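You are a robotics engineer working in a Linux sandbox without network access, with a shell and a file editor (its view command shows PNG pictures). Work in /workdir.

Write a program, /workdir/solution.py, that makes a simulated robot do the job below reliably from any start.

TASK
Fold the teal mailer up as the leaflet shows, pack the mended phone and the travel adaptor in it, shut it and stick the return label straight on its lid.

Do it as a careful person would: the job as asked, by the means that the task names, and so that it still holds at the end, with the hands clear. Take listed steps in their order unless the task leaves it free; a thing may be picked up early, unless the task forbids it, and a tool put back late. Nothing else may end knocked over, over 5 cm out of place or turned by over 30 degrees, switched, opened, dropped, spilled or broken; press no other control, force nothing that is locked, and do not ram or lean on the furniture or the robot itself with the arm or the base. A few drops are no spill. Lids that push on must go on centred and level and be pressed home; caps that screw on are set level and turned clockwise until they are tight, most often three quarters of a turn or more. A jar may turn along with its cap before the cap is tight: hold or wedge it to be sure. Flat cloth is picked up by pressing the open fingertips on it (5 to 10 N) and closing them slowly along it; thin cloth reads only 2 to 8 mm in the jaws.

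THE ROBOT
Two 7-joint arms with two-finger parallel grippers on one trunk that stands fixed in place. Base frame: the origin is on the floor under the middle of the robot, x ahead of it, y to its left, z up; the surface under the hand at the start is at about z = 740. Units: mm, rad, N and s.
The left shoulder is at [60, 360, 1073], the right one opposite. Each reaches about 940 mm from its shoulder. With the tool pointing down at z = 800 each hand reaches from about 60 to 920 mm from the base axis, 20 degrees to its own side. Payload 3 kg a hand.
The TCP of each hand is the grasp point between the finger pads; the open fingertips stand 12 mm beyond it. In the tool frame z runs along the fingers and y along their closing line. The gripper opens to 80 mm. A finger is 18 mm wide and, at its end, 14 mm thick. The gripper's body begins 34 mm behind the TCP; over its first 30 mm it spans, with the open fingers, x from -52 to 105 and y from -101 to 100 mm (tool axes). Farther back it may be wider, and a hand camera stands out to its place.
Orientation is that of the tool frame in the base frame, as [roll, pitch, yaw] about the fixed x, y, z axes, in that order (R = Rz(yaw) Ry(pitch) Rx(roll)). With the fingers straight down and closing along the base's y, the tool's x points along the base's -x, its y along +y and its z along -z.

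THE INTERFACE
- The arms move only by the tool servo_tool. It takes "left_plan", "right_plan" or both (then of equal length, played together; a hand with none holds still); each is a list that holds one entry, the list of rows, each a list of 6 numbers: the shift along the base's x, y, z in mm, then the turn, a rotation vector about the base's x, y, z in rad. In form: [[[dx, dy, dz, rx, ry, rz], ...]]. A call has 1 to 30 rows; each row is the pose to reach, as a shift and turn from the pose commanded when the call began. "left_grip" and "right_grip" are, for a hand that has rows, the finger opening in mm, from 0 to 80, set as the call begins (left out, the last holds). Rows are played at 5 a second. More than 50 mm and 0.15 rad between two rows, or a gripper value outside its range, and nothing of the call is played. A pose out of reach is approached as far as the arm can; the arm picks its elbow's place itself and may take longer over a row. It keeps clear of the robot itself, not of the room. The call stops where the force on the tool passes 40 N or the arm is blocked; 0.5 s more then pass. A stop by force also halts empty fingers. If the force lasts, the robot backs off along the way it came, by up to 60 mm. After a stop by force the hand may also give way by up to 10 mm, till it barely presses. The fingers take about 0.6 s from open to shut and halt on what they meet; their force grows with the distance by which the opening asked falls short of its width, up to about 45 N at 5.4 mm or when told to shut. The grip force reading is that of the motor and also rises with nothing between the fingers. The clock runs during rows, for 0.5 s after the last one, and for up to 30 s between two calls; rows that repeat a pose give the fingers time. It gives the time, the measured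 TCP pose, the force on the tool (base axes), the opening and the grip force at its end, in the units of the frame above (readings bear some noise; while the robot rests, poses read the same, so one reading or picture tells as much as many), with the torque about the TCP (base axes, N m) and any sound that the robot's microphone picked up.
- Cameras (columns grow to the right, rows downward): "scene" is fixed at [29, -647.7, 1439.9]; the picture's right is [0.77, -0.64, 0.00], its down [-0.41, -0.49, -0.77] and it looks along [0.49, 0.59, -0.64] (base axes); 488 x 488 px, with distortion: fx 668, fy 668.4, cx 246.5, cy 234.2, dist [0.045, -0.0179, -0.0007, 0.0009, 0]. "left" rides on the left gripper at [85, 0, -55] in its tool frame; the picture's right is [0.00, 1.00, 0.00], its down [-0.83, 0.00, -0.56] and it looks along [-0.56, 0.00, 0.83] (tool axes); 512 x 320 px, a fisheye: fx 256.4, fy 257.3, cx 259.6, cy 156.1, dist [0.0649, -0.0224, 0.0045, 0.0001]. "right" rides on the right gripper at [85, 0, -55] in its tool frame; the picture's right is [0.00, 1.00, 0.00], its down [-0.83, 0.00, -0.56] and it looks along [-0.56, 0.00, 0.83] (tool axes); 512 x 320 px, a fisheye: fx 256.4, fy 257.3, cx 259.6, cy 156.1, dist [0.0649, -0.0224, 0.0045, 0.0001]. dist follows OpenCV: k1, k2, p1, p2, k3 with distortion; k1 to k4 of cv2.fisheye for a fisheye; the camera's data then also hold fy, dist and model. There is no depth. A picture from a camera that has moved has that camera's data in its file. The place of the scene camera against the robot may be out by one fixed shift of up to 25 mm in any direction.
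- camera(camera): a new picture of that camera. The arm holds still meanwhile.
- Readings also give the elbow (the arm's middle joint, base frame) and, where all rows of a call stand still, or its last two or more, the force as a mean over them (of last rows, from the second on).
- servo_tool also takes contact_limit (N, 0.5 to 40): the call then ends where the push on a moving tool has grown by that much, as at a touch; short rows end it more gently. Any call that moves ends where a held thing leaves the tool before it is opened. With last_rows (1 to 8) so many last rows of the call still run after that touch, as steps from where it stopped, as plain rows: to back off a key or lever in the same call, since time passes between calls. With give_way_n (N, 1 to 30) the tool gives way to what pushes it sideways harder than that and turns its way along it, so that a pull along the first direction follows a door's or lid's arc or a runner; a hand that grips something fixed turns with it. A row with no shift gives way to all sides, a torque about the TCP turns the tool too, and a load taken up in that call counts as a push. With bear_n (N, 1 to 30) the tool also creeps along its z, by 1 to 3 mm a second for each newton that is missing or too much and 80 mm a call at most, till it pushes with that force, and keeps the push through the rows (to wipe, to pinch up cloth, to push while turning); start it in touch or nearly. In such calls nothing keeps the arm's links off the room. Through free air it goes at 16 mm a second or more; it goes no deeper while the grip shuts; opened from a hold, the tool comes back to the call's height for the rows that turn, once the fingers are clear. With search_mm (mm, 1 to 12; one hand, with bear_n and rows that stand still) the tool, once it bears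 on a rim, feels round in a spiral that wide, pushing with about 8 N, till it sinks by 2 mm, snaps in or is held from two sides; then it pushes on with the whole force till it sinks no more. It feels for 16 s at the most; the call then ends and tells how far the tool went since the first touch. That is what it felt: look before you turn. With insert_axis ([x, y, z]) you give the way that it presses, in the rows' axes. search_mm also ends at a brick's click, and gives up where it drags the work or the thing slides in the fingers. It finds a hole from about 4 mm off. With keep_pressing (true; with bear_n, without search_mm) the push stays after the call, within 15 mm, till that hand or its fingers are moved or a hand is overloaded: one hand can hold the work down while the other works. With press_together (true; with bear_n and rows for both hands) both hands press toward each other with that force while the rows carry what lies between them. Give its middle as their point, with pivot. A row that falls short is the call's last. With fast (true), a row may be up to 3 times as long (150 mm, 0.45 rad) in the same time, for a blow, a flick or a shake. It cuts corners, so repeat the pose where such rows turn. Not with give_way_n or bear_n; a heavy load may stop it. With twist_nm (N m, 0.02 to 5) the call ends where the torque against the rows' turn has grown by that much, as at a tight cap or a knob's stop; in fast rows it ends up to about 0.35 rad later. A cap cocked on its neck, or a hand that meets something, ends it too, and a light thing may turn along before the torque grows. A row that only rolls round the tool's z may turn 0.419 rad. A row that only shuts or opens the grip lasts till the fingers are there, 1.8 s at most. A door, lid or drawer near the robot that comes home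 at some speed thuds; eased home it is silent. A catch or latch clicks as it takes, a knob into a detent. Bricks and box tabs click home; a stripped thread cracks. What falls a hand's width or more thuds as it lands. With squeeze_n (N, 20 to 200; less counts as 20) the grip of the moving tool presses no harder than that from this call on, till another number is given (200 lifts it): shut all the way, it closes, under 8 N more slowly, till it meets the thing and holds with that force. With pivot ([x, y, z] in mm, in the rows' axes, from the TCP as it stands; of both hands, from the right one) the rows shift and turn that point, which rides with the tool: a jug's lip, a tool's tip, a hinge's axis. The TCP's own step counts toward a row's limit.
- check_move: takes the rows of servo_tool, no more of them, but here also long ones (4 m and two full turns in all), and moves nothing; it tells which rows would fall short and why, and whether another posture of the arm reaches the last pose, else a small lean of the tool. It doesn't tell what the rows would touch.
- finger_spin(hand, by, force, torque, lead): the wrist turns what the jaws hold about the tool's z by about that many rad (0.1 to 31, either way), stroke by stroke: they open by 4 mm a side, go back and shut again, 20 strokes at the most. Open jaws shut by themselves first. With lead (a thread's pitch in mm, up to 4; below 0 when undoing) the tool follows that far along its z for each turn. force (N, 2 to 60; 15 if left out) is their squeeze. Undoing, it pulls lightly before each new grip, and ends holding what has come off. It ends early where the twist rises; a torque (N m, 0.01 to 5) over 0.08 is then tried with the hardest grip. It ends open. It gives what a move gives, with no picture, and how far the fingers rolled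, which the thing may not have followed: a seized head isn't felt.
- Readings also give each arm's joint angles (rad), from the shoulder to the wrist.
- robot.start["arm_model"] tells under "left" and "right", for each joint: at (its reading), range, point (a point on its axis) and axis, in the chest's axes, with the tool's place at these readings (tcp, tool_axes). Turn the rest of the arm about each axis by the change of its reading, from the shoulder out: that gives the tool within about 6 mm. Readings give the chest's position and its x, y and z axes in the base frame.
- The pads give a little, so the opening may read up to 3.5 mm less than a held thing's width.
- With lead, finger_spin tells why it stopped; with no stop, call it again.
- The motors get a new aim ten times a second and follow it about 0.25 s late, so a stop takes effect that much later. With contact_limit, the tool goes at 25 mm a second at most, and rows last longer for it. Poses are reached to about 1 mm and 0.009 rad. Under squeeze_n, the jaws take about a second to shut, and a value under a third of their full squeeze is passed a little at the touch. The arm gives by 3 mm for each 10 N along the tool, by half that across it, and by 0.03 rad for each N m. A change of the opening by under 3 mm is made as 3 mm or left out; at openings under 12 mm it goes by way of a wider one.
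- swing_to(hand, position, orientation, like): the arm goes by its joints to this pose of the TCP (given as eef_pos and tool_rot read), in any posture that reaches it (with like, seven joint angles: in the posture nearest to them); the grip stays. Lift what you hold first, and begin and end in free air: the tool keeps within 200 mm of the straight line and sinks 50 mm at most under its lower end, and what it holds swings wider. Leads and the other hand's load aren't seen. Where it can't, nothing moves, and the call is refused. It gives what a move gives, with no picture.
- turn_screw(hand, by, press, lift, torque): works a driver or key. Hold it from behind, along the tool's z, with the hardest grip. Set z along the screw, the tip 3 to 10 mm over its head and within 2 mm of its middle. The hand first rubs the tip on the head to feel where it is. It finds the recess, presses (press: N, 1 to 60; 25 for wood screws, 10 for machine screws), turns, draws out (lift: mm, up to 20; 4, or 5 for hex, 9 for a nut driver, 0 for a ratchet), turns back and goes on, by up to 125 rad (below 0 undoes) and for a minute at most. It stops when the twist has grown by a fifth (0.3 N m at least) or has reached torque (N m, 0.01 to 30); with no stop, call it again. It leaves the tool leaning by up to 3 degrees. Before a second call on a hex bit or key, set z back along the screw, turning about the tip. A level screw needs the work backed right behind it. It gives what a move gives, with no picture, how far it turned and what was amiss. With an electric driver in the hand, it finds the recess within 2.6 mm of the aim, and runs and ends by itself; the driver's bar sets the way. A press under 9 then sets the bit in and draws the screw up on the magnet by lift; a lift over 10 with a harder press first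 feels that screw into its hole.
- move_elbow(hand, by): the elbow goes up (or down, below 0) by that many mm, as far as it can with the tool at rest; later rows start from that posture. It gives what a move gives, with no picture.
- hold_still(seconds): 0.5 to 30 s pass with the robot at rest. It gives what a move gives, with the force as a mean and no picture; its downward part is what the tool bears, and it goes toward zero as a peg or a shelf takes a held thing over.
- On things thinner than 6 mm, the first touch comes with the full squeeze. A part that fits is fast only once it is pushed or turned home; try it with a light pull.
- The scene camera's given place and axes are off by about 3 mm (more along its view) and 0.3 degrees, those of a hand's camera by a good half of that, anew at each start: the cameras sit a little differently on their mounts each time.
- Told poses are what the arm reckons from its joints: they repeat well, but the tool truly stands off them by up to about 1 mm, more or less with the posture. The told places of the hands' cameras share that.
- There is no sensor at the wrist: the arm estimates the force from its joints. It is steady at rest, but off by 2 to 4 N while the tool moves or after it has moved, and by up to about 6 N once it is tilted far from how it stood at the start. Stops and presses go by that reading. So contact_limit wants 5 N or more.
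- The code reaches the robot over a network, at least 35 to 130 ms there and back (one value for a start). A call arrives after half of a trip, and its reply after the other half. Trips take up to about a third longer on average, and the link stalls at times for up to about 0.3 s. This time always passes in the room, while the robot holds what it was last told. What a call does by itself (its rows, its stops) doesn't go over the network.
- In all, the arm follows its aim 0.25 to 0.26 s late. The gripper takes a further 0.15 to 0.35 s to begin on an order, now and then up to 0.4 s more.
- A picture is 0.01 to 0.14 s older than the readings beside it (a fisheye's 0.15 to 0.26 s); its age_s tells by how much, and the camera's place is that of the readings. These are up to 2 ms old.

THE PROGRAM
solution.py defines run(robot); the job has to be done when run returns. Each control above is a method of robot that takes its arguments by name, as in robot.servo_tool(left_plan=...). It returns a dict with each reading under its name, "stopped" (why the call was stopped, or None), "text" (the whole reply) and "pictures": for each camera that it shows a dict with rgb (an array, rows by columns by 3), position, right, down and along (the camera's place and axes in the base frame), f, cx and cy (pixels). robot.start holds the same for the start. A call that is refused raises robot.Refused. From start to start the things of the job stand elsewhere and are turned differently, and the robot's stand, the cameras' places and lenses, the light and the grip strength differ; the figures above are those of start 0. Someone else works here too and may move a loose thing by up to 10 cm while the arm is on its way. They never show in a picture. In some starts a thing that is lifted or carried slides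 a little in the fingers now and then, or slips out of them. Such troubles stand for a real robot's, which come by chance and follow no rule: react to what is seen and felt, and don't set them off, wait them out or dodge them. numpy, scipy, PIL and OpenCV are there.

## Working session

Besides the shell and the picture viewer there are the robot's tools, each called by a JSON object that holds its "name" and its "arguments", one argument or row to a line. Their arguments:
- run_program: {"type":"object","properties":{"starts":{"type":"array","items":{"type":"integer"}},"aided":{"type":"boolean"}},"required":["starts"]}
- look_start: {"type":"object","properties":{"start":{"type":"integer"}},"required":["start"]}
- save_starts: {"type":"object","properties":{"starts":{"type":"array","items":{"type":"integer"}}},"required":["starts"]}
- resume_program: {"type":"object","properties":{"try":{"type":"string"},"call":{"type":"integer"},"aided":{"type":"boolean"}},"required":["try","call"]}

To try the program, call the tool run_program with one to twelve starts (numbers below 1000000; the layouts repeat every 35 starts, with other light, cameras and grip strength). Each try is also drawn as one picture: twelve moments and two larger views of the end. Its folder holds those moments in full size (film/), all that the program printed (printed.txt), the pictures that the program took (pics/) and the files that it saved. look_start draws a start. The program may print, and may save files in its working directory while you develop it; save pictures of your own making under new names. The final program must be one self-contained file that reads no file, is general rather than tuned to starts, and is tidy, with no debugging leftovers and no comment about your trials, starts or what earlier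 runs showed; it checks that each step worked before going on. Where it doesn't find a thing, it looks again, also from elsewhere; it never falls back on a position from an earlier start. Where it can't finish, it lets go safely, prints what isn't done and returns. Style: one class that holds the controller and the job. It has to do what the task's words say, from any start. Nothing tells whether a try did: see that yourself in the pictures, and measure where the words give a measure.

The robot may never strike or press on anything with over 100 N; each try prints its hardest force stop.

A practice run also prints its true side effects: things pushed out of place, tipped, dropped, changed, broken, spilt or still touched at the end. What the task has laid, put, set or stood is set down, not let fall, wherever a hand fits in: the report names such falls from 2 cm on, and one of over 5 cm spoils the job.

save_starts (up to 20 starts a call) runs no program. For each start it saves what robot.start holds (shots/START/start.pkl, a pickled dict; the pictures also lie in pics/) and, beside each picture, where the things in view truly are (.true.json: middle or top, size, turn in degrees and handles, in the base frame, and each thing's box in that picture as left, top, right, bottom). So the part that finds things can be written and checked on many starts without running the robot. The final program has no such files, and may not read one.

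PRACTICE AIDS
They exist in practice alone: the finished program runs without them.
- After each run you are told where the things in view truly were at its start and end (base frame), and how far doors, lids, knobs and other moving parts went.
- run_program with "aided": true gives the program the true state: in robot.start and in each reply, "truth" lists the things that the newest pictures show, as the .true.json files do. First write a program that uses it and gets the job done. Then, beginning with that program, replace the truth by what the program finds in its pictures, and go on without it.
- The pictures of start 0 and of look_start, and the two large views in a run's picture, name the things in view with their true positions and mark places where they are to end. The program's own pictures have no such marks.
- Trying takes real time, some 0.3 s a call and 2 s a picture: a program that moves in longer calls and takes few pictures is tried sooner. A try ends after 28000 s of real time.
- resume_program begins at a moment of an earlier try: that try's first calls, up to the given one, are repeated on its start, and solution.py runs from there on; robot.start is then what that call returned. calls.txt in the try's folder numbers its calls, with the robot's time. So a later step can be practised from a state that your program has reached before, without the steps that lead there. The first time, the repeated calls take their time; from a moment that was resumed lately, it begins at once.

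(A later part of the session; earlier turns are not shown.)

```bash
cd /workdir && cat src/a_head.py src/b_arms.py
```

```text
"""Folds the teal mailer, packs the phone and the adaptor, shuts it and sticks the label on.

Lengths are in mm and angles in degrees. Poses are 4 x 4 matrices. The mailer's own frame has
its origin on the table under the middle of its base, x to its right and y toward its lid.
"""
from contextlib import suppress
from heapq import heappop, heappush
from itertools import product
from types import SimpleNamespace

import cv2
import numpy as np
from numpy.linalg import inv, norm
from scipy.ndimage import map_coordinates
from scipy.spatial.transform import Rotation

SIDE = {'left': -1, 'right': 1}
OTHER = {'left': 'right', 'right': 'left'}


def vec(*values):
    return np.array(values, float)


def sind(angle):
    return np.sin(np.radians(angle))


def cosd(angle):
    return np.cos(np.radians(angle))


def wrap(angle):
    return (angle + 180) % 360 - 180


def at(x=0, y=0, z=0):
    pose = np.eye(4)
    pose[:3, 3] = x, y, z
    return pose


def turn(rotation_vector):
    pose = np.eye(4)
    pose[:3, :3] = cv2.Rodrigues(np.radians(vec(*rotation_vector)))[0]
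    return pose


def rx(angle):
    return turn((angle, 0, 0))


def ry(angle):
    return turn((0, angle, 0))


def rz(angle):
    return turn((0, 0, angle))


def flat(x, y, yaw):
    return at(x, y) @ rz(yaw)


def yaw_of(pose):
    return np.degrees(np.arctan2(pose[..., 1, 0], pose[..., 0, 0]))


def apply(pose, points):
    """Carries 2D or 3D points by a pose, or by a stack of poses."""
    n = np.shape(points)[-1]
    moved = points @ np.swapaxes(pose[..., :n, :n], -1, -2)
    return moved + (pose[:n, 3] if pose.ndim == 2 else pose[:, None, :n, 3])


def step_to(a, b):
    """The shift and the turn (a rotation vector in rad) that lead from pose a to pose b."""
    spin = Rotation.from_matrix(b[:3, :3] @ a[:3, :3].T).as_rotvec()
    return np.r_[b[:3, 3] - a[:3, 3], spin]


def between(a, b, share):
    step = step_to(a, b) * share
    pose = turn(np.degrees(step[3:])) @ a
    pose[:3, 3] = a[:3, 3] + step[:3]
    return pose


def tool(camera, tilt=0):
    """Fingers down with the camera toward this azimuth; tilt raises the view to that side."""
    return rz(camera - 180) @ ry(tilt) @ np.diag([-1.0, 1, -1, 1])


def put(point, attitude, spot=(0, 0, 12)):
    """The tool pose that brings a spot of the hand (the fingertips) to a point."""
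    return at(*point[:3]) @ attitude @ at(*-vec(*spot))


def mirror(pose, side):
    """A tool pose at the mailer's right, or its mirror image at the left."""
    return np.diag([side, 1, 1, 1.0]) @ pose @ np.diag([1, side, 1, 1.0])


def loop(corners, step=6):
    """Points along a polygon, counterclockwise."""
    corners = np.array(corners, float)
    if cv2.contourArea(corners.astype(np.float32), True) < 0:
        corners = corners[::-1]
    return np.vstack([np.linspace(a, b, int(norm(b - a) / step) + 2)[:-1]
                      for a, b in zip(corners, np.roll(corners, -1, 0))])


def rect(x0, x1, y0, y1):
    return [(x0, y0), (x1, y0), (x1, y1), (x0, y1)]


def rounded(hx, hy, r):
    return [((hx - r) * np.sign(cosd(q + 45)) + r * cosd(q + a),
             (hy - r) * np.sign(sind(q + 45)) + r * sind(q + a))
            for q in range(0, 360, 90) for a in (0, 45, 90)]


def raised(points, z):
    return np.c_[points, np.full(len(points), z)]


def gap(points, pose, half):
    """How far points lie outside a rectangle on the table (below 0 inside it)."""
    q = np.abs(apply(inv(pose), points)) - half
    return norm(np.maximum(q, 0), axis=-1) + np.minimum(q.max(-1), 0)


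def blank_panels():
    """Each panel of the blank: its parent, a point and the axis of its crease, its outline."""
    def both(half):
        return half + [(-x, y) for x, y in half[::-1]]

    ear = [(84.9, 54.7), (129, 54.7), (132.4, 58), (132.4, 97), (106.5, 111.3), (84.9, 113)]
    wing = [(76.9, 117), (85, 118), (100, 126), (115, 141), (130, 160), (130, 189), (76.9, 206)]
    inner = [(158.1, -48.5), (219.5, -45.5), (219.5, 45.5), (158.1, 48.5)]
    panels = {
        'base': (None, (0, 0), (0, 0), rect(-88.3, 88.3, -51.5, 51.5)),
        'front': ('base', (0, -51.5), (-1, 0),
                  both([(85, -51.5), (85, -114), (11, -114), (8, -106), (2, -103)])),
        'back': ('base', (0, 51.5), (1, 0), rect(-85, 85, 51.5, 114.5)),
        'lid': ('back', (0, 114.5), (1, 0), rect(-77, 77, 114.5, 214.1)),
        'flap': ('lid', (0, 214.1), (1, 0),
                 both([(71.5, 214.1), (71.5, 245), (68, 257), (59, 266.5), (46, 270)]))}
    for hand, side in SIDE.items():
        for name, parent, crease, outline in (
                ('front ear', 'front', 84.9, np.multiply(ear, (1, -1))),
                ('back ear', 'back', 84.9, ear),
                ('wing', 'lid', 76.9, wing),
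                ('outer', 'base', 88.3, rect(88.3, 151.3, -53, 53)),
                ('top', hand + ' outer', 151.3, rect(151.3, 158.1, -48.5, 48.5)),
                ('inner', hand + ' top', 158.1, inner)):
            panels[f'{hand} {name}'] = (parent, (side * crease, 0), (0, -side),
                                        np.multiply(outline, (side, 1)))
    return {name: (parent, vec(*point, 0), vec(*axis, 0), loop(outline))
            for name, (parent, point, axis, outline) in panels.items()}


PANELS = blank_panels()
BLANK = np.vstack([panel[3] for panel in PANELS.values()])
# The outline of a hand and its camera, seen along the fingers.
HAND = [(-28, -102), (28, -102), (28, -20), (107, -20), (107, 20), (28, 20), (28, 102), (-28, 102)]
# The loose things: half sizes, corner radius, height of the top, and the colour they show by.
THINGS = {'phone': (vec(28.5, 60), 8, 16, 'orange'),
          'adaptor': (vec(21, 23), 4, 22, 'bright'),
          'label': (vec(44, 32), 1, 75.3, 'bright')}


class Trouble(Exception):
    """A step did not work."""


class MailerJob:
    """Controls the robot and does the job."""

    TABLE = 740
    CELL = 3

    def __init__(self, robot):
        self.robot = robot
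        self.last = robot.start
        self.arm_model = robot.start.get('arm_model')
        self.chest = at(*robot.start['chest position'])
        self.chest[:3, :3] = np.transpose(robot.start['chest axes'])
        self.aim = {hand: self.pose(hand) for hand in SIDE}
        self.mount = {hand: np.eye(4) for hand in SIDE}
        self.grid = np.stack(np.meshgrid(np.arange(200.0, 1050, self.CELL),
                                         np.arange(-600.0, 780, self.CELL), indexing='ij'), -1)
        self.box = at(z=self.TABLE)
        self.folds = {}
        self.things = {}
        self.edge = self.end = self.top = self.room = None
        self.left_line = self.right_line = self.turn_spot = None
        self.travel_height = 950
        self.clicked = False
        self.clamp_height = None
        self.holder = None
        self.label_hand = None
        self.label_slant = 42

    # ---------------------------------------------------------------- moving

    def pose(self, hand):
        pose = at(*self.last[hand + '_eef_pos'])
        pose[:3, :3] = Rotation.from_euler('xyz', self.last[hand + '_tool_rot']).as_matrix()
        return pose

    def here(self, hand):
        """The pose that a hand was last sent to, in the mailer's frame."""
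        return inv(self.box) @ self.aim[hand]

    def force(self, hand):
        return vec(*self.last[hand + '_ft_force'])

    def width(self, hand):
        return self.last[hand + '_width']

    def rows_along(self, paths, step, turn_step):
        """Cuts the hands' paths into rows that keep in step and slow down at the end."""
        count = max(len(path) for path in paths.values())
        paths = {hand: [self.aim[hand]] + path + path[-1:] * (count - len(path))
                 for hand, path in paths.items()}
        legs = np.array([[step_to(a, b) for a, b in zip(path, path[1:])]
                         for path in paths.values()])
        lengths = norm(legs[..., :3], axis=2).max(0)
        angles = np.degrees(norm(legs[..., 3:], axis=2).max(0))
        cost = np.maximum(np.maximum(lengths / step, angles / turn_step), 1e-6)
        marks = np.r_[0, np.cumsum(cost)]
        tail = vec(0, 0.12, 0.42, 1.02) if lengths[-1] / cost[-1] > 12 else vec(0)
        tail = marks[-1] - tail[tail < marks[-1]][::-1]
        rows = []
        for mark in np.r_[np.linspace(0, tail[0], int(tail[0] - 1e-6) + 2)[1:-1], tail]:
            leg = min(np.searchsorted(marks, mark, 'right') - 1, count - 1)
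            rows.append({hand: between(path[leg], path[leg + 1], (mark - marks[leg]) / cost[leg])
                         for hand, path in paths.items()})
        return rows

    def go(self, paths, grips=None, step=45, turn_step=8, hold=0, frame=None, load=False,
           slack=4, **options):
        """Moves hands through poses (in the mailer's frame unless another is given).

        With load, the call's stop for a thing that has left the jaws raises Trouble; so does an
        end more than slack short of the last pose.
        """
        frame = self.box if frame is None else frame
        paths = {hand: list(frame @ np.reshape(path, (-1, 4, 4))) for hand, path in paths.items()}
        rows = self.rows_along(paths, step, turn_step)
        rows += rows[-1:] * hold
        restarts = 0
        while rows:
            count = 20 if len(rows) > 30 else len(rows)
            plans = {hand: np.array([step_to(self.aim[hand], row[hand]) for row in rows[:count]])
                     for hand in paths}
            far = np.max([norm(plan[:, 3:], axis=1) for plan in plans.values()], 0) > 2.9
            count = max(far.argmax(), 1) if far.any() else count
            self.last = self.robot.servo_tool(
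                **{hand + '_plan': [plan[:count].tolist()] for hand, plan in plans.items()},
                **{hand + '_grip': grip for hand, grip in (grips or {}).items()}, **options)
            stopped, short = self.last['stopped'], 'out of reach' in self.last['text']
            self.clicked |= 'click' in self.last['text']
            for hand in paths:
                astray = stopped or short or 'bear_n' in options
                self.aim[hand] = self.pose(hand) if astray else rows[count - 1][hand]
            misses = [max(norm(step_to(self.aim[hand], row[hand]) * vec(1, 1, 1, 90, 90, 90))
                          for hand in paths) for row in rows[:count]]
            if stopped and 'held thing' in stopped and not load and restarts < 4:
                restarts, count = restarts + 1, np.argmin(misses)
            elif stopped and 'contact_limit' in options:
                return
            elif stopped or (short and misses[-1] > slack):
                raise Trouble(stopped or 'a pose is out of reach')
            rows = rows[count:]

    def move(self, hand, path, grip=None, **options):
        self.go({hand: path}, None if grip is None else {hand: grip}, **options)

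    def jaws(self, hand, grip, hold=3):
        """Opens or shuts a hand. That ends a push of the hand, so its aim is read anew."""
        self.move(hand, self.here(hand), grip, hold=hold)
        if norm(self.force(hand)) < 5 and norm(step_to(self.aim[hand], self.pose(hand))[:3]) > 2.5:
            self.aim[hand] = self.pose(hand)

    def lift(self, hand, by, grip=None, **options):
        self.move(hand, at(z=by) @ self.here(hand), grip, **options)

    def withdraw(self, hand, by):
        self.move(hand, self.here(hand) @ at(z=-by))

    def rise(self, hand, height):
        if self.aim[hand][2, 3] < height - 1:
            self.lift(hand, height - self.aim[hand][2, 3])

    # ---------------------------------------------------------------- postures

    def links(self, hand, joints):
        """For many sets of joint angles: the tool's place and axes, the joints' points and axes."""
        model, points, axes = self.arm_model[hand], [], []
        chain = np.tile(self.chest, (len(joints), 1, 1))
        for angle, rest, point, axis in zip(joints.T, model['at'], np.array(model['point']),
                                            np.array(model['axis'])):
            points.append(chain[:, :3, :3] @ point + chain[:, :3, 3])
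            axes.append(chain[:, :3, :3] @ axis)
            link = np.tile(np.eye(4), (len(joints), 1, 1))
            link[:, :3, :3] = Rotation.from_rotvec(np.outer(angle - rest, axis)).as_matrix()
            link[:, :3, 3] = point - link[:, :3, :3] @ point
            chain = chain @ link
        return (chain[:, :3, :3] @ model['tcp'] + chain[:, :3, 3],
                chain[:, :3, :3] @ np.transpose(model['tool_axes']),
                np.stack(points, 1), np.stack(axes, 1))

    def track(self, hand, joints, pose, rounds):
        """Draws many sets of joint angles toward a tool pose; gives them and their misses."""
        for _ in range(rounds):
            place, attitude, points, axes = self.links(hand, joints)
            miss = np.c_[(pose[:3, 3] - place) / 400,
                         Rotation.from_matrix(pose[:3, :3] @ attitude.swapaxes(1, 2)).as_rotvec()]
            effect = np.concatenate([np.cross(axes, place[:, None] - points) / 400, axes], 2)
            damped = effect.swapaxes(1, 2) @ effect + 1e-3 * np.eye(6)
            change = (effect @ np.linalg.solve(damped, miss[..., None]))[..., 0]
            joints = joints + change / np.maximum(1, np.abs(change).max(1, keepdims=True) / 0.4)
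        return joints, norm(miss, axis=1)

    def arm_balls(self, hand, joints):
        """Middles of balls along an arm from its elbow to its hand."""
        place, attitude, points, axes = self.links(hand, joints)
        elbow, wrist, along = points[:, 3], points[:, 4], attitude[:, :, 2]
        return np.stack([elbow, (elbow + wrist) / 2, (elbow + 3 * wrist) / 4, wrist,
                         wrist - 70 * axes[:, 5], wrist - 45 * axes[:, 5] + (elbow - wrist) / 3,
                         place - 235 * along, place - 150 * along], 1)

    def postures_for(self, hand, path):
        """Joint angles from which an arm can follow a path, with their scores, the best first.

        Good ones keep off the joints' ends, the other arm and the table, with the elbow outside.
        """
        low, high = np.transpose(self.arm_model[hand]['range'])
        now = vec(*self.last[hand + '_joint angles'])
        scatter = np.random.default_rng(0).normal(0, 1, (150, 7)) * (1, 0.6, 1, 0.2, 0.9, 0.5, 1.6)
        joints = np.vstack([now, vec(0.3, 0.2, 0.1, 2.2, 0, 0.7, -0.7) + scatter])
        joints = self.track(hand, joints, path[0], 30)[0]
        middle = (low + high) / 2
        first = joints = (joints - middle + np.pi) % (2 * np.pi) - np.pi + middle
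        other = self.arm_balls(OTHER[hand], np.array([self.last[OTHER[hand] + '_joint angles']]))[0]
        margin, outside, free = (np.full(len(joints), enough) for enough in (0.4, 330.0, 60.0))
        for a, b in zip(path[:1] + path, path):
            step = step_to(a, b)
            count = int(max(norm(step[:3]) / 40, np.degrees(norm(step[3:])) / 8)) + 1
            for k in range(count):
                joints, miss = self.track(hand, joints, between(a, b, (k + 1) / count), 3)
                balls = self.arm_balls(hand, joints)
                room = np.minimum(joints - low - 0.35 * np.eye(7)[3], high - joints).min(1)
                margin = np.minimum(margin, room - 20 * np.maximum(miss - 0.005, 0))
                sideways = -SIDE[hand] * balls[:, 0, 1]
                outside = np.min([outside, sideways, 880 - sideways, balls[:, 0, 2] - 850], 0)
                free = np.min([free, norm(balls[:, :, None] - other, axis=3).min((1, 2)) - 110,
                               balls[:, :6, 2].min(1) - self.TABLE - 65], 0)
        score = margin + outside / 600 + free / 100 - 0.03 * norm(first - now, axis=1)
        ranking = []
        for k in np.argsort(-score):
            if all(norm(first[k] - posture) > 1.3 for posture, _ in ranking):
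                ranking.append((first[k], score[k]))
        return ranking

    def can_follow(self, hand, path):
        rows = [step_to(self.aim[hand], pose).tolist() for pose in path[:30]]
        with suppress(self.robot.Refused):
            return 'short' not in self.robot.check_move(**{hand + '_plan': [rows]})['text']
        return True

    def swing(self, hand, pose, posture, splits=0):
        """Takes a hand to a pose in free air by the arm's joints; tells whether there was a way.

        With splits, a swing that is refused as a whole is made in halves.
        """
        try:
            self.last = self.robot.swing_to(
                hand=hand, position=pose[:3, 3].tolist(), like=posture.tolist(),
                orientation=Rotation.from_matrix(pose[:3, :3]).as_euler('xyz').tolist())
        except self.robot.Refused:
            if not splits:
                return False
            halfway = (posture[None] + self.last[hand + '_joint angles']) / 2
            via = at(30, 0, 20) @ between(self.aim[hand], pose, 0.5)
            via[:3, :3] = self.links(hand, halfway)[1][0]
            return (self.swing(hand, via, self.track(hand, halfway, via, 10)[0][0], splits - 1)
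                    and self.swing(hand, pose, posture, splits - 1))
        self.aim[hand] = self.pose(hand)
        if 'held thing' in (self.last['stopped'] or ''):
            return self.swing(hand, pose, posture, splits)
        if self.last['stopped']:
            raise Trouble(self.last['stopped'])
        return True

    def poise(self, hand, path, height):
        """Takes a hand above a path (base frame); tells whether the arm can follow it."""
        top = at(z=max(height - path[0][2, 3], 0)) @ path[0]
        self.rise(hand, height)
        tried = []
        for out, splits in ((0, 0), (100, 0), (200, 0), (0, 2), (100, 2), (200, 2), (50, 3)):
            stage = at(0, -SIDE[hand] * out, out / 4) @ top
            ranking = self.postures_for(hand, [stage, top] + path)
            for posture, score in ranking[:2]:
                if score > ranking[0][1] - 0.3 and self.swing(hand, stage, posture, splits):
                    if self.can_follow(hand, [top] + path):
                        return True
                    tried.append((score, stage, posture))
            if len(tried) > 1:
                self.swing(hand, *max(tried, key=lambda choice: choice[0])[1:], 2)
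                break
        return False

    def reach(self, hand, path, grip=None, height=None, frame=None):
        """Takes a hand from above to the start of a path, in a posture that suits all of it."""
        height = height or self.travel_height
        path = list((self.box if frame is None else frame) @ np.array(path))
        self.poise(hand, path, height)
        self.move(hand, [at(z=max(height - path[0][2, 3], 0)) @ path[0], path[0]], grip,
                  frame=np.eye(4))

    def home(self, hand):
        """Puts a hand out of the way on its own side."""
        y = self.box[1, 3] / 2 - SIDE[hand] * 300
        self.reach(hand, [at(540, y, 980) @ tool(180)], frame=np.eye(4))
```

```bash
cd /workdir && sed -n 1,400p src/e_job.py
```

```text
    # ---------------------------------------------------------------- holding the mailer

    def look(self, hand, **changes):
        """Measures the mailer with a free hand's camera, from that hand's side.

        Folds that have just been made are given as (likely angle, doubt); side_ is that side.
        """
        changes = {name.replace('side_', hand + '_').replace('_', ' '): value
                   for name, value in changes.items()}
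        for place in (at(115, 15, 240), at(130, 50, 280), at(100, -10, 260)):
            self.reach(hand, [mirror(place @ tool(0, 8), SIDE[hand])], 80)
            if self.measure([self.picture(hand)], changes):
                return
        raise Trouble('the mailer does not look as it should')

    def demand(self, name, low, high):
        if not low <= self.folds[name] <= high:
            raise Trouble(f'the {name} panel stands at {self.folds[name]:.0f} degrees')

    def check_pinch(self, hand, low=1.2, high=5.5):
        if not low < self.width(hand) < high:
            raise Trouble(f'the {hand} hand has missed the card')

    def pin(self, hand, pose, force):
        """Presses the card onto the table with shut fingertips."""
        self.reach(hand, [at(z=9) @ pose], 0)
        free = self.force(hand)[2]
        self.move(hand, at(z=-1.5) @ pose, step=3)
        deeper = np.clip((force - self.force(hand)[2] + free) / 3, 0, 5)
        self.move(hand, at(z=-1.5 - deeper) @ pose, step=1.5)

    @staticmethod
    def on_front(x, angle, up, camera=0, lean=0):
        """A grip on the front wall at that angle, x toward the left and up from its crease."""
        return (at(0, -51.5, 1.5) @ rz(180) @ rx(angle) @ at(x, up) @ rx(-90) @ ry(lean)
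                @ tool(camera))

    def front_grip(self, hand, x, lean, up=46, angle=90):
        return mirror(self.on_front(x, angle, up, lean=lean), -SIDE[hand])

    def hold_front(self, hand, x=58, lean=17, up=46, then=()):
        """Sees to it that this hand, and it alone, pinches the front wall from above."""
        if self.holder == hand:
            return
        leaning = self.folds['front'] < 78
        angle = 70 if self.folds['front'] < 46 else 90 - 2 * leaning
        grip = self.front_grip(hand, x, lean, up, angle)
        wide = at(*leaning * vec(0, -14 * sind(angle), -14 * cosd(angle))) @ grip
        self.reach(hand, [at(z=50) @ wide, grip, *then], 66 if leaning else 38)
        self.move(hand, at(z=-4) @ wide, step=20)
        free = self.force(hand)[2]
        self.move(hand, [at(z=-2) @ wide, at(z=-1) @ grip], 0, step=5, hold=2)
        for _ in range(3):
            push = self.force(hand)[2] - free
            if push < 7 and self.width(hand) < 5:
                break
            self.lift(hand, push / 3 + 2, 0, hold=3)
            self.jaws(hand, 6)
            self.move(hand, at(z=-1) @ grip, step=3)
            self.jaws(hand, 0)
        self.check_pinch(hand)
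        if angle < 88:
            self.move(hand, [self.front_grip(hand, x, lean, up, a) for a in (80, 90)], step=10)
        self.let_go(OTHER[hand])
        self.holder, self.folds['front'] = hand, 90

    def release(self, hand, opening):
        """Opens from a hard pinch. Card can cling to a pad then; a gentle pinch mostly frees it."""
        held = self.width(hand)
        for spare in (-0.2, 0.3, -0.5, 0.5):
            self.jaws(hand, held + 12)
            self.jaws(hand, max(held + spare, 0))
            if 2 < self.last[hand + '_grasp_force'] < 25:
                break
        self.jaws(hand, opening)

    def part(self, hand, opening, away):
        """Lets go of the card and moves away; the jaws then feel whether it has come along."""
        grip = self.here(hand)
        for _ in range(6):
            self.release(hand, opening)
            self.move(hand, away, step=15)
            self.jaws(hand, 0)
            if self.width(hand) < 1.2:
                return
            self.move(hand, grip, step=10)
        raise Trouble(f'the card clings to the {hand} hand')

    def let_go(self, hand):
        if self.holder == hand:
            self.part(hand, 26, at(0, -8, 38) @ self.here(hand))
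            self.holder = None
            self.move(hand, at(0, -32, 32) @ self.here(hand))

    def shift_to(self, x, y):
        """The motion, in its own frame, that sets the mailer square at a place."""
        return inv(self.box) @ at(x, y, self.TABLE) @ rz(-90)

    def drag(self, hand, y):
        shift = self.shift_to(530, y)
        self.move(hand, shift @ self.here(hand), step=20, load=True)
        self.box = self.box @ shift

    @staticmethod
    def prod(hand, x, y, z, front=0, out=0):
        """Fingertips at a point on that hand's side, leaning to the front and outward."""
        return mirror(put((x, y, z), ry(out) @ rx(front) @ tool(270)), SIDE[hand])

    # ---------------------------------------------------------------- folding

    def fold_front(self):
        """Takes the front wall where it reaches over the edge and creases it."""
        hand = 'right'

        def grip(angle):
            return self.on_front(-50, angle, 47, 180)

        def under(out, z):
            return put((50, -114 - out, 1.5 + z), at(*-grip(50)[:3, 3]) @ grip(50), (0, 22, -10))

        self.pin('left', put((-70, 10, 0), tool(0, 30), (-9, 0, 12)), 16)
        self.reach(hand, [under(30, 60), under(30, -7), grip(50), grip(115)], 44)
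        self.move(hand, under(30, -7), step=20, slack=10)
        self.move(hand, under(2, -7), step=20)
        self.move(hand, grip(50), step=10)
        self.jaws(hand, 10)
        self.lift('left', 3)
        self.jaws(hand, 0)
        self.check_pinch(hand)
        self.home('left')
        self.move(hand, [grip(a) for a in range(49, 125, 5)], turn_step=6)
        self.move(hand, [grip(a) for a in range(120, 79, -10)])
        self.move(hand, at(y=50) @ grip(80))
        self.box = self.box @ at(y=50)
        self.move(hand, [grip(73), grip(66)])
        self.part(hand, 26, grip(66) @ at(z=-40))
        self.look(hand, front=(56, 12))
        self.demand('front', 35, 90)

    def fold_back(self):
        """Tips the base up about the back wall's crease while the lid stays on the table."""
        hand, other = 'right', 'left'

        def grip(tip, angle, y=0, z=-2):
            return (at(0, y + 51.5, z + 1.5) @ rx(-tip) @ at(0, -51.5, -1.5)
                    @ self.front_grip(hand, 64, 20, angle=angle))

        swing = [grip(*way) for way in ((10, 84, 2), (20, 78, 2), (32, 68, 3), (45, 57, 3),
                                        (58, 46, 4), (70, 36, 4), (82, 26, 4), (95, 15, 4),
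                                        (108, 5, 4))]
        press = [grip(*way) for way in ((118, 1, 14), (128, 0, 22), (139, 0, 29))]
        shift = self.shift_to(max(self.edge - 30, 430), self.left_line)
        self.hold_front(hand, 64, 20, then=shift @ np.array([grip(0, 84)] + swing + press))
        self.move(hand, shift @ grip(0, 84, 0, 0), step=25, load=True)
        self.box = self.box @ shift
        self.pin(other, mirror(put((45, 195, 0), rx(-12) @ tool(0, -20), (9, 0, 12)), -1), 20)
        self.move(hand, swing, step=12, turn_step=6, load=True)
        self.lift(other, 20)
        self.move(other, [at(*way) @ self.here(other) for way in ((-60, 30, 10), (-140, 30, 100))])
        self.home(other)
        self.move(hand, press, step=12, turn_step=6, load=True, slack=35)
        self.last = self.robot.hold_still(seconds=9)
        self.box = self.box @ at(y=25)
        down = [grip(tip, 90 - 0.75 * tip, 0, 8) for tip in range(72, -1, -12)]
        self.move(hand, [grip(130, 4), grip(115, 12), grip(100, 20), grip(85, 29, 0, 3)] + down[:4],
                  step=20, load=True)
        shift = self.shift_to(530, self.left_line)
        self.move(hand, shift @ np.array(down[4:] + [grip(0, 91, 0, -1)]), step=25, load=True)
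        self.box = self.box @ shift
        self.travel_height = 1030
        self.look(other, back=(69, 10), lid=(0, 8))
        self.demand('back', 50, 95)

    def fold_ears(self, hand):
        """Turns both ears of a side in, and pushes them on till they stay."""
        def pinch(end, angle):
            crease = at(0, 51.5 * end, 1.5) @ rx(-2 * (end > 0)) @ at(84.9) @ rz(-end * angle)
            height, attitude = (35, ry(36) @ tool(0)) if end > 0 else (30, ry(3) @ tool(180))
            return mirror(crease @ put((34, 0, height), attitude), SIDE[hand])

        def push(end, x, z=28):
            return self.prod(hand, x, 3 + 24 * end, z, 12, 20)

        for ear, end, above, opening in ((hand + ' front ear', -1, at(z=55), 30),
                                         (hand + ' back ear', 1, at(SIDE[hand] * 55, 0, 35), 46)):
            if self.folds[ear] > 55:
                continue
            first = self.folds[ear] if self.folds[ear] > 12 else 0
            turns = [pinch(end, angle) for angle in np.linspace(first, 90, 10)]
            self.reach(hand, [above @ turns[0], *turns[::3], push(end, 41)], opening)
            self.move(hand, turns[0], step=15)
            self.jaws(hand, 0)
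            self.check_pinch(hand)
            self.folds[ear] = max(first, 20)
            self.move(hand, turns[1:], turn_step=6)
            self.release(hand, 26)
            self.move(hand, [push(end, 72), push(end, 41)], step=8, hold=25)
            self.folds[ear] = 83
            self.move(hand, [push(end, 74), push(end, 90, 85)], step=20)
        self.look(hand, side_front_ear=(83, 5), side_back_ear=(82, 5))
        self.demand(hand + ' front ear', 55, 110)
        self.demand(hand + ' back ear', 55, 110)

    def push_ears(self, hand):
        """Pushes a side's ears in once more: they creep out, and the side flap jams under them."""
        def push(end, x, z=32):
            return self.prod(hand, x, 22 * end, z, 19 + 8 * end, 20)

        self.reach(hand, [push(-1, 130, 70), push(-1, 68), push(1, 130), push(1, 68)], 0)
        for end in (-1, 1):
            self.move(hand, push(end, 130), step=20)
            self.move(hand, push(end, 68), step=8, hold=20)
            self.move(hand, push(end, 130), step=20)
        self.move(hand, push(-1, 150, 50), step=20)

    def left_ears(self):
        self.hold_front('right', 64, 20)
        self.fold_ears('left')

    def right_ears(self):
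        self.hold_front('left')
        self.rise('right', 950)
        self.drag('left', self.right_line)
        self.look('right')
        self.fold_ears('right')

    def raise_side(self, hand):
        """Lifts the mailer a little, slips the fingers under its side flap and creases it up."""
        other, held = OTHER[hand], self.here(OTHER[hand])

        def tips(*ways):
            return [mirror(put(way, rx(40) @ tool(90)), SIDE[hand]) for way in ways]

        if self.folds[hand + ' outer'] > 25:
            return
        if hand == 'left' or self.folds[hand + ' top'] > 15:
            self.push_ears(hand)
        self.reach(hand, tips((194, -70, 70), (191, -20, 30), (125, -30, 94)), 0, 900)
        self.go({hand: tips((194, -70, 32)), other: at(0, 15, 62) @ held}, step=15)
        self.move(hand, tips((194, -15, 30), (192, -15, 38)), step=15)
        self.go({hand: tips((190, -30, 42)), other: at(z=-3.5) @ held}, step=15)
        self.move(hand, tips((183, -30, 52), (168, -30, 68), (148, -30, 84), (125, -30, 94),
                             (104, -30, 96)), step=15, hold=20)
        self.move(hand, tips((131, -30, 96), (165, -30, 80), (175, -85, 80), (175, -85, 150)),
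                  step=25)
        self.lift(other, -3.5, step=2, hold=2, contact_limit=12)
        self.move(other, at(z=self.pose(other)[2, 3] - self.TABLE - held[2, 3]) @ held)
        self.check_pinch(other)
        self.folds[hand + ' top'] = 35  # the flap bends there if its first crease has not given
        self.look(hand, side_outer=(45, 10), side_top=(0, 10))
        self.demand(hand + ' outer', 25, 80)

    def raise_right(self):
        self.hold_front('left')
        self.raise_side('right')

    def clamp_left(self):
        """Gathers the front and back walls upright in the left jaws and presses the mailer down."""
        hand, bear = 'left', dict(bear_n=20, insert_axis=[0, 0, -1])

        def wedge(angle, roll):
            corner = apply(at(-88, 51.5, 1.5) @ rx(angle - 90), vec(0, -38, 50.8))
            return put(corner, rx(-roll) @ mirror(ry(78) @ tool(180), -1), (-9, -45, 0))

        self.hold_front('right', 35, 0)
        self.look(hand)
        self.reach(hand, [at(-50, 0, 8) @ wedge(64, 16), at(z=8) @ wedge(64, 16), wedge(90, 0)], 62)
        self.move(hand, at(z=7) @ wedge(64, 16), step=15)
        self.move(hand, [wedge(a, 16) for a in range(64, 91, 2)] + [wedge(90, 0)],
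                  step=3, turn_step=3, hold=3, **bear)
        self.move(hand, at(0, 3, -1.5) @ self.here(hand), 46, hold=6, keep_pressing=True, **bear)
        self.let_go('right')
        self.look('right', back=(89, 4))
        self.demand('back', 82, 97)
        self.clamp_height = self.pose('left')[2, 3]

    def roll_side(self, hand):
        """Rolls a side flap over the ears and down inside them."""
        def push(x, z, out):
            return self.prod(hand, x, -10, z, 4, out)

        def curl(x, z, out):
            return push(x, z, out) @ at(y=-27 * SIDE[hand])

        over = [curl(*way) for way in ((71, 93, 25), (63, 79, 25), (57, 68, 23), (52, 56, 15),
                                       (50, 42, 7))] + [self.prod(hand, 76, -10, 28)]
        self.reach(hand, [push(225, 45, 35), push(135, 97, 22)] + over, 0)
        self.move(hand, [push(195, 55, 35), push(165, 80, 28), push(135, 95, 22),
                         push(112, 95, 22)], step=15)
        self.jaws(hand, 40)
        self.clicked = False
        self.move(hand, over[:-1], step=6, turn_step=4, contact_limit=16)
        if self.last['stopped']:
            self.move(hand, over[1], step=6, turn_step=4)
            if hand == 'right':
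                self.ease_clamp()
            self.move(hand, over[2:-1], step=6, turn_step=4)
        self.folds.update({hand + ' outer': 52, hand + ' top': 35, hand + ' inner': 65})
        self.move(hand, over[-1], step=6, turn_step=4)
        self.move(hand, self.prod(hand, 82, -10, 27), 24, step=2, hold=3)
        self.pinch_wall(hand)

    def pinch_wall(self, hand):
        """Squeezes a side wall flat; as its tab scrapes over the base, in several goes."""
        for _ in range(6):
            with suppress(Trouble):
                self.move(hand, self.prod(hand, 84.5, -10, 23), step=2, hold=1)
                self.jaws(hand, 0, 4)
            if self.width(hand) < 11.5:
                break
            self.jaws(hand, 26)
        self.check_pinch(hand, 6, 14)

    def seat_tab(self, hand):
        """Presses a wall's tab home with the palm; jaws that just fit keep it over its slot."""
        def press(z, grip=None, step=1.5):
            with suppress(Trouble):
                self.move(hand, self.prod(hand, 84.5, -10, z), grip, step=step, hold=4)

        for opening, step in ((9.5, 8), (9.2, 10), (8.5, 11), (9.8, 12), (7.5, 12), (6, 12)):
            press(23, 14)
            press(13)
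            press(21, step=3)
            press(21, opening)
            press(11)
            if not self.clicked:
                press(-6, step=step)
                press(12)
            press(23, 16, 3)
            if self.clicked:
                press(13)
                press(23, step=3)
                self.lift(hand, 69, 30)
                self.folds.update({f'{hand} {name}': 90 for name in
                                   ('outer', 'top', 'inner', 'front ear', 'back ear')}, back=90)
                return
            self.pinch_wall(hand)
        raise Trouble(f'the {hand} tab does not click home')

    def ease_clamp(self):
        """Lets the front and back walls lean out a little, so that the side wall fits between."""
        height = self.clamp_height + 2.3
        if self.pose('left')[2, 3] < height - 1:
            self.lift('left', max(self.force('left')[2], 0) / 3, hold=2)
            for _ in range(2):
                self.lift('left', height - self.pose('left')[2, 3], hold=2)
            self.aim['left'] = self.pose('left')

    def roll_right(self):
        self.roll_side('right')
        self.ease_clamp()
        self.seat_tab('right')
        clamp = self.here('left')
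        self.move('left', at(0, -3, 3) @ clamp, 58, hold=3)
        self.move('left', [at(-30, -3, 12) @ clamp, at(-60, -3, 60) @ clamp])
        self.home('left')
        self.look('right', side_outer=(90, 8), side_inner=(90, 8))
        self.demand('right outer', 84, 96)

    def raise_left(self):
        self.hold_front('right', up=50)
        self.drag('right', self.left_line)
        self.raise_side('left')

    def roll_left(self):
        self.roll_side('left')
        self.seat_tab('left')
        self.look('left', side_outer=(90, 8), side_inner=(90, 8))
        self.demand('left outer', 84, 96)

    # ---------------------------------------------------------------- packing

    def open_lid(self):
        """Bends the lid back with the hand's body, to make room for packing."""
        def tips(*ways):
            return [put((-40, y, z), ry(-8) @ tool(180)) for y, z in ways]

        self.hold_front('right', up=50)
        self.reach('left', tips((-62, 76), (10, 76), (10, 28)), 0)
        self.move('left', tips((-20, 76), (10, 70), (10, 28)), step=10, hold=20)
        self.move('left', tips((10, 70), (-10, 110)), step=15)
        self.look('left', lid=(-44, 10))
        self.demand('lid', -80, -25)

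    def pack(self, name, grips, way, bases):
        """Carries a thing into the box and sees that it lies there, on one of these heights."""
        way = [at(-170, 0, 50) @ way[0], at(z=60) @ way[0]] + way
        self.carry_thing(name, grips, lambda grip: list(self.box @ np.array(way)))
        self.look('left', lid=(-46, 10))
        inside, corners = vec(80, 50), THINGS[name][0] * np.array(rect(-1, 1, -1, 1))
        for place in (at(-70, -10, 170), at(-40, -20, 190), at(-90, -25, 160)):
            self.reach('left', [place @ tool(180, 5)], 80)
            views = [self.picture('left')]
            for base in bases:
                seen = self.find_thing(name, views, base, gap(self.grid, self.box, inside) < 0)
                if seen is not None and gap(apply(seen, corners), self.box, inside).max() < 6:
                    self.things[name] = seen
                    return
        raise Trouble(f'the {name} is not seen lying in the box')
```

```bash
cd /workdir && sed -n 400,790p src/e_job.py
```

```text
    def pack_phone(self):
        grip = put((-47, 0, 6), ry(-12) @ tool(180))
        way = [put((x, 0, z), ry(4) @ tool(180)) for x, z in ((-72, 88), (-50, 74), (-50, 37))]
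        self.pack('phone', [rz(a) @ grip for a in (90, 270)], way, [3])

    def pack_adaptor(self):
        self.pack('adaptor', [put((0, 0, 13), tool(a)) for a in range(0, 360, 90)],
                  [put((-35, 11, z), tool(180)) for z in (85, 50, 33)], [19, 3])

    # ---------------------------------------------------------------- shutting

    @staticmethod
    def lid(angle):
        """The lid's frame (y up the lid, z out of its inside), 0 upright and 90 shut."""
        return at(0, 51.5, 64.5) @ rx(90 + angle)

    def fold_wing(self, hand, leaning):
        """Sweeps a wing over with one finger from behind and squeezes it onto the lid."""
        crease = at(76.9, 58) @ rz(-90)
        attitude = self.lid(-4) @ crease @ rz(18) @ rx(-90) @ tool(180)
        attitude[:3, 3] = 0
        finger = (0, np.sign(attitude[:3, 1] @ self.lid(-4)[:3, 2]) * 35, 12)

        def tip(angle, out, ahead):
            point = apply(self.lid(angle) @ crease, vec(0, out, ahead))
            return mirror(put(point, attitude, finger), SIDE[hand])

        path = [tip(leaning, 75, -16), tip(leaning, 33, -16), tip((leaning - 4) / 2, 33, -5)]
        path += [tip(-4, *way) for way in ((33, 5), (24, 22), (8, 32), (-8, 33), (-22, 30))]
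        if self.folds[hand + ' wing'] > 55:
            return
        self.reach(hand, path, 56)
        self.move(hand, path[1:4], step=12)
        self.move(hand, path[4:], step=8)
        self.move(hand, tip(-4, -22, 33), 0, hold=40)
        self.jaws(hand, 64)
        self.withdraw(hand, 70)
        self.look(hand, side_wing=(100, 8), lid=(-22, 10))
        self.demand(hand + ' wing', 55, 130)

    def square_wing(self, hand):
        """Pinches a wing square to the lid."""
        pinch = self.prod(hand, 77, 52, 133, 12)
        self.reach(hand, [at(0, -8, 40) @ pinch, pinch], 44)
        self.move(hand, pinch, step=15)
        self.move(hand, pinch, 0, hold=3)
        self.check_pinch(hand)
        self.release(hand, 44)
        self.move(hand, at(0, -8, 40) @ pinch, step=15)
        self.folds[hand + ' wing'] = 90

    def left_wing(self):
        self.hold_front('right', up=50)
        self.fold_wing('left', -52)
        self.square_wing('left')

    def right_wing(self):
        if self.holder != 'left':
            self.let_go('right')
            self.home('right')
            self.look('left', lid=(-24, 10))
            self.hold_front('left', 35, 0, 53)
        self.fold_wing('right', -35)

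    def hold_side(self):
        """Changes to a hold on the left wall, out of the way of the lid and its flap."""
        hand = 'left'
        self.demand('lid', -80, 12)
        self.let_go('right')
        self.home('right')
        self.let_go(hand)
        self.look(hand, lid=(-22, 10))
        grip = self.prod(hand, 85, -24, 42, 25)
        self.reach(hand, [at(z=45) @ grip, grip], 28)
        self.move(hand, grip, step=10)
        self.jaws(hand, 0)
        self.check_pinch(hand, 6, 14)
        if self.folds['flap'] < 55:
            self.square_wing('right')

    def fold_flap(self):
        hand = 'right'

        def grip(lid, flap, up=45):
            return (self.lid(lid) @ at(25, 99.6) @ rx(flap) @ at(y=up) @ rx(-90) @ ry(20) @ tool(0))

        bend = [grip(-20 - 0.4 * flap, flap) for flap in range(0, 121, 15)]
        if self.folds['flap'] > 55:
            self.reach(hand, [grip(-35, 64, 95), self.gable(0), self.on_lid(90)], 64)
            return
        self.reach(hand, [grip(-18, 8, 90), grip(-18, 8)] + bend, 64)
        self.move(hand, grip(-20, 4), step=15)
        self.jaws(hand, 0)
        self.check_pinch(hand)
        self.move(hand, bend[1:], step=12, turn_step=5, hold=35)
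        self.folds['flap'] = 72
        self.move(hand, [grip(-55, 98), grip(-35, 64)], step=12, turn_step=5)
        self.release(hand, 40)
        self.withdraw(hand, 45)

    @staticmethod
    def finger(point, lean, offset):
        """The right hand leaning to the front, with a spot between its fingertips at a point."""
        return put(point, rx(lean) @ ry(8) @ tool(0), (0, offset, 12))

    def on_flap(self, lid, flap, up, off=0):
        return apply(self.lid(lid) @ at(15, 99.6) @ rx(flap), vec(0, up, -1.5 - off))

    def gable(self, lid, opening=38, flap=119):
        """Open jaws astride the flap's crease, where lid and flap are 38 apart."""
        lean = lid / 2 - 12
        a = np.radians(lid - lean)
        b = np.radians(180 - flap) - a
        depth = (38 - 1.5 / np.cos(a) - 1.5 / np.cos(b)) / (np.tan(a) + np.tan(b))
        return self.finger(self.on_flap(lid, flap, depth / np.cos(b) + 1.5 * np.tan(b)), lean,
                           opening / 2)

    def on_lid(self, lid, opening=62):
        """The far finger on the lid, where it stands at the end of the gable's way."""
        return self.finger(apply(self.lid(lid), vec(15, 60.2, -1.5)), 22, -opening / 2)

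    def bend_flap_in(self):
        """Sweeps the flap down with one finger, till lid and flap stand as a gable in the jaws."""
        hand = 'right'

        def sweep(lid, flap, off=0):
            over = lid + flap > 90
            return self.finger(self.on_flap(lid, flap, 49 - 11 * over, off), 0, 45 - 12 * over)

        self.move(hand, at(z=40) @ sweep(-35, 66, 8), 64)
        self.move(hand, [sweep(-35, 66, 8), sweep(-26, 78), sweep(-18, 90)], step=8)
        self.move(hand, [sweep(-20, 105), sweep(-25, 115)], step=6)
        self.move(hand, [self.gable(-12, 64, 118), self.gable(0, 64)], step=5)
        for opening in (50, 38):
            self.move(hand, self.gable(0, opening), opening, step=3, hold=2)
        self.part('left', 28, at(0, -12, 36) @ self.here('left'))
        self.move('left', at(-70, -38, 24) @ self.here('left'), step=20)

    def tuck_flap(self):
        """Steers the flap down behind the front wall, with the left camera watching.

        It is kept off that wall till its tip is past the thumb notch, where it could catch.
        """
        hand = 'right'

        def watch(lid):
            self.folds.update(lid=lid, flap=119)
            self.measure([self.picture('left')], {'lid': (lid, 6), 'flap': (119, 6)})

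        self.reach('left', [at(-150, -20, 200) @ tool(180, -5)], 80)
        for lids in ((10, 20, 30), (40, 50), (56, 61)):
            self.move(hand, [self.gable(lid) for lid in lids], step=8, turn_step=4)
            watch(lids[-1])
        for deepest in (68, 69, 69):
            self.move(hand, [self.gable(64), self.gable(deepest)], step=3, turn_step=2)
            for more, opening in ((1, 46), (2, 54), (4, 62)):
                self.move(hand, self.on_lid(deepest + more, opening), opening, step=2, hold=1)
            self.move(hand, [self.on_lid(76), self.on_lid(84)], step=3, contact_limit=12)
            if not self.last['stopped']:
                self.folds.update(lid=84, flap=92)
                self.home('left')
                return
            for opening in (62, 54, 46, 38):
                self.move(hand, self.on_lid(64, opening), opening, step=2, hold=1)
            watch(64)
        raise Trouble('the flap catches')

    def press_lid(self):
        hand = 'right'
        if self.here(hand)[2, 3] > 90:
            self.reach(hand, [self.on_lid(self.folds['lid'] - 12), self.on_lid(96)], 62)
            self.move(hand, self.on_lid(86), step=3)
        self.move(hand, self.on_lid(91), step=1.5)
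        self.move(hand, self.on_lid(96), step=1, hold=40)
        self.lift(hand, 60)
        self.look(hand, lid=(90, 8), flap=(88, 3))
        self.demand('lid', 85, 97)
        self.travel_height = 950

    # ---------------------------------------------------------------- the label

    def on_label(self, bend, opening=0, out=2, z=0, tilt=0):
        """A pinch on the label's near left corner, in the frame of the label lying flat.

        Its near third is bent up by bend, and the rest is tilted up about its far edge.
        """
        tab = 21.3 + out
        return put((-36, 32 - 42.7 * cosd(tilt) - tab * cosd(bend),
                    z + 42.7 * sind(tilt) + tab * sind(bend)),
                   rx(self.label_slant) @ tool(0), (0, opening / 2, 1))

    def reach_label(self, hand):
        """Goes above the label's corner, more steeply where the arm has no room otherwise.

        Gives the label's frame and the opening of the jaws.
        """
        self.reach(hand, [self.things['label'] @ at(10, -80, 200) @ tool(270, 10)], 80,
                   frame=np.eye(4))
        self.things['label'] = self.seek('label', [self.picture(hand)])
        frame = self.things['label'] @ at(z=THINGS['label'][2])
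        for self.label_slant in (42, 38, 34):
            opening, out = 17.4 / sind(self.label_slant), self.label_slant - 22
            path = [frame @ self.on_label(*way) for way in (
                (0, opening, out, 40), (0, opening, out, -5), (45,), (48, 0, 2, 60))]
            if self.poise(hand, path, self.travel_height):
                self.move(hand, path[0], opening, frame=np.eye(4))
                return frame, opening
        raise Trouble('the label is out of reach')

    def take_label(self):
        """Bends the label's free corner up, pinches it and twists it off the liner."""
        hand, pinch = 'right', self.on_label
        if self.label_hand:
            return
        for _ in range(4):
            frame, opening = self.reach_label(hand)
            seen = self.fit_thing('label', [self.picture(hand)], self.things['label'])
            if seen is not None and norm(step_to(seen, self.things['label'])[:2]) < 4:
                break
        else:
            raise Trouble('the label is not where it was seen')
        self.move(hand, [at(z=-45) @ inv(frame) @ self.aim[hand], pinch(0, opening, 0, -5)],
                  step=10, frame=frame)
        self.move(hand, [pinch(bend, opening, bend / 30) for bend in (0, 15, 30, 43)], step=3,
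                  frame=frame)
        free = self.force(hand)
        self.move(hand, pinch(45, 12, 1), 12, step=3, frame=frame)
        self.move(hand, pinch(48), 0, step=2, hold=4, frame=frame)
        middle = at(*pinch(48)[:3, 3])
        for twist in (3, 3, 4, 5, 3, 6, 4, 7):
            for y, z in ((-5, 2), (-3, 8), (-3, 14)):
                self.move(hand, at(0, y, z) @ middle @ ry(twist) @ inv(middle) @ pinch(48),
                          step=2, turn_step=2, hold=3, frame=frame)
                if z > 2 and norm(self.force(hand) - free) > 6.5:
                    break
            else:
                self.label_hand = hand
                self.move(hand, at(0, -10, 60) @ pinch(48), step=15, frame=frame)
                return
            self.move(hand, at(0, 1, -1) @ pinch(48), step=3, frame=frame)
        raise Trouble('the label does not come off')

    def label_offset(self, place):
        """How the label that is being laid lies against its place, as the left camera sees it."""
        outline = raised(loop(rect(-44, 44, -10, 32), 3), 0)

        def model(x):
            return [apply(place @ flat(*x[:3]) @ at(y=32) @ rx(-12 - x[3]) @ at(y=-32), outline)]

        x, share = self.fit([self.picture('left')], model, (6, 6, 8, 4), 'bright',
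                            (12, 9, 6, 4, 3, 3))
        if share < 0.3:
            self.label_hand = None
            raise Trouble('the label is not in the hand')
        return flat(*x[:3])

    def stick_label(self):
        """Lays the label on the lid, tacks it with the left hand and presses all of it on."""
        hand, other = 'right', 'left'

        def lay(*tilts):
            return [self.on_label(48, tilt=tilt) for tilt in tilts]

        def tack(x, y, z):
            return put((x, y, z), rx(-30) @ tool(90), (9, 0, 12))

        place = frame = self.box @ at(20, 1, 64.5)
        self.reach(hand, [at(z=50) @ lay(52)[0], *lay(0)], frame=frame)
        self.reach(other, [at(35, 110, 150) @ tool(270, 34)], 80, frame=place)
        for last in (False, False, True):
            self.move(hand, at(z=6) @ lay(52)[0], step=15, frame=frame)
            self.move(hand, lay(52, 40, 30, 20, 10), step=4, frame=frame)
            offset = self.label_offset(place)
            if last or (norm(offset[:2, 3]) < 3.5 and abs(yaw_of(offset)) < 1.5):
                break
            self.move(hand, lay(30, 52), step=8, frame=frame)
            frame = place @ inv(offset) @ inv(place) @ frame
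        self.move(hand, lay(4), step=4, frame=frame)
        self.move(other, at(-130, 110, 170) @ tool(270, 10), frame=place)
        self.reach(other, [tack(-110, 90, 70), tack(-20, 40, 30), tack(-20, 24, 0)], 0, frame=place)
        self.move(other, [tack(-20, 40, 30), tack(-20, 24, 8)], step=15, frame=place)
        self.move(other, tack(-20, 24, -3), step=2, hold=3, frame=place)
        self.label_hand = None
        self.move(hand, self.on_label(48, 8, 4, 1, 4), 8, step=2, hold=3, frame=frame)
        self.move(hand, self.on_label(48, 8, 22, 1, 4), step=3, frame=frame)
        clear = self.on_label(48, 8, 60, 1, 4)
        self.move(hand, [clear, at(150, -20, 30) @ clear], frame=frame)
        self.home(hand)
        self.lift(other, 30)
        self.move(other, put((0, 0, 12), tool(90)), step=20, frame=place)
        for y, way in ((21, 1), (0, -1), (-21, 1)):
            for x in (-29 * way, 0, 29 * way):
                self.move(other, put((x, y, 5), tool(90)), step=12, frame=place)
                self.move(other, put((x, y, y / 25 - 4), tool(90)), step=2.5, hold=1, frame=place)
                self.lift(other, 9)
        self.look(other, lid=(90, 8))
        self.demand('lid', 85, 97)
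        self.reach(other, [at(-10, 0, 170) @ tool(180, 10)])
        base = at(20, 1, 64.5 - THINGS['label'][2])
        seen = self.fit_thing('label', [self.picture(other)], self.box @ base)
        if seen is None or abs(yaw_of(inv(self.box) @ seen)) > 5:
            raise Trouble('the label does not lie straight on the lid')
        self.home(other)

    def clear_table(self):
        self.lay_out()
        for name in sorted(('phone', 'adaptor'), key=lambda name: -self.things[name][0, 3]):
            self.park(name)

    # ---------------------------------------------------------------- the whole job

    def clear_hand(self, hand):
        """Sets down what a hand carries, opens it and takes it up and away."""
        with suppress(Trouble, self.robot.Refused):
            if self.holder == hand:
                self.let_go(hand)
            elif self.width(hand) > 35 and self.last[hand + '_grasp_force'] > 15:
                self.lift(hand, self.TABLE + 12 - self.aim[hand][2, 3], contact_limit=8)
        with suppress(Trouble, self.robot.Refused):
            self.jaws(hand, np.clip(self.width(hand) + 16, 50, 80))
        with suppress(Trouble, self.robot.Refused):
            if self.aim[hand][2, 3] < 900:
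                self.withdraw(hand, 60)
            self.rise(hand, self.travel_height)

    def free_hands(self, keep=()):
        for hand in sorted(('right', 'left'), key=lambda hand: hand == self.holder):
            if hand not in keep:
                self.clear_hand(hand)

    def recover(self):
        """Frees the hands, but for a sound hold on mailer or label, and finds the mailer anew."""
        if self.holder and not 1.2 < self.width(self.holder) < 5.5:
            self.holder = None
        self.free_hands(keep=(self.holder, self.label_hand))
        if self.folds.get('front', 0) > 30:
            if not self.holder:
                self.home('right')
            loose = self.folds['right inner'] < 80 and not self.holder
            doubts = {name: (angle, 10) for name, angle in self.folds.items()}
            self.look(OTHER[self.holder or 'right'],
                      **{**doubts, **({'front': (60, 12), 'back': (69, 12)} if loose else {})})

    def stages(self):
        return {
            'find the things': [self.survey],
            'make room on the table': [self.clear_table],
            'fold the front wall': [self.bring_blank, self.fold_front],
            'fold the back wall': [self.fold_back],
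            'turn in the left ears': [self.left_ears],
            'turn in the right ears': [self.right_ears],
            'lock the right wall': [self.raise_right, self.clamp_left, self.roll_right],
            'lock the left wall': [self.raise_left, self.roll_left],
            'open the lid wide': [self.open_lid],
            'pack the phone': [self.pack_phone],
            'pack the adaptor': [self.pack_adaptor],
            'fold the left wing': [self.left_wing],
            'fold the right wing': [self.right_wing],
            'tuck the flap in': [self.hold_side, self.fold_flap, self.bend_flap_in, self.tuck_flap],
            'press the lid home': [self.press_lid],
            'stick the label on': [self.take_label, self.stick_label]}

    def attempt(self, name, steps):
        """Does a stage, with up to three goes; tells whether it worked."""
        for go in range(3):
            try:
                if go:
                    self.recover()
                for step in steps:
                    step()
                return True
            except (Trouble, self.robot.Refused) as trouble:
                print(f'Trouble while trying to {name}: {trouble}')
        return False

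    def work(self):
        stages = self.stages()
        for number, (name, steps) in enumerate(stages.items()):
            if not self.attempt(name, steps):
                self.free_hands()
                print('Not done:', ', '.join(list(stages)[number:]))
                return
        print('The mailer is folded, packed, shut and labelled.')


def run(robot):
    MailerJob(robot).work()
```

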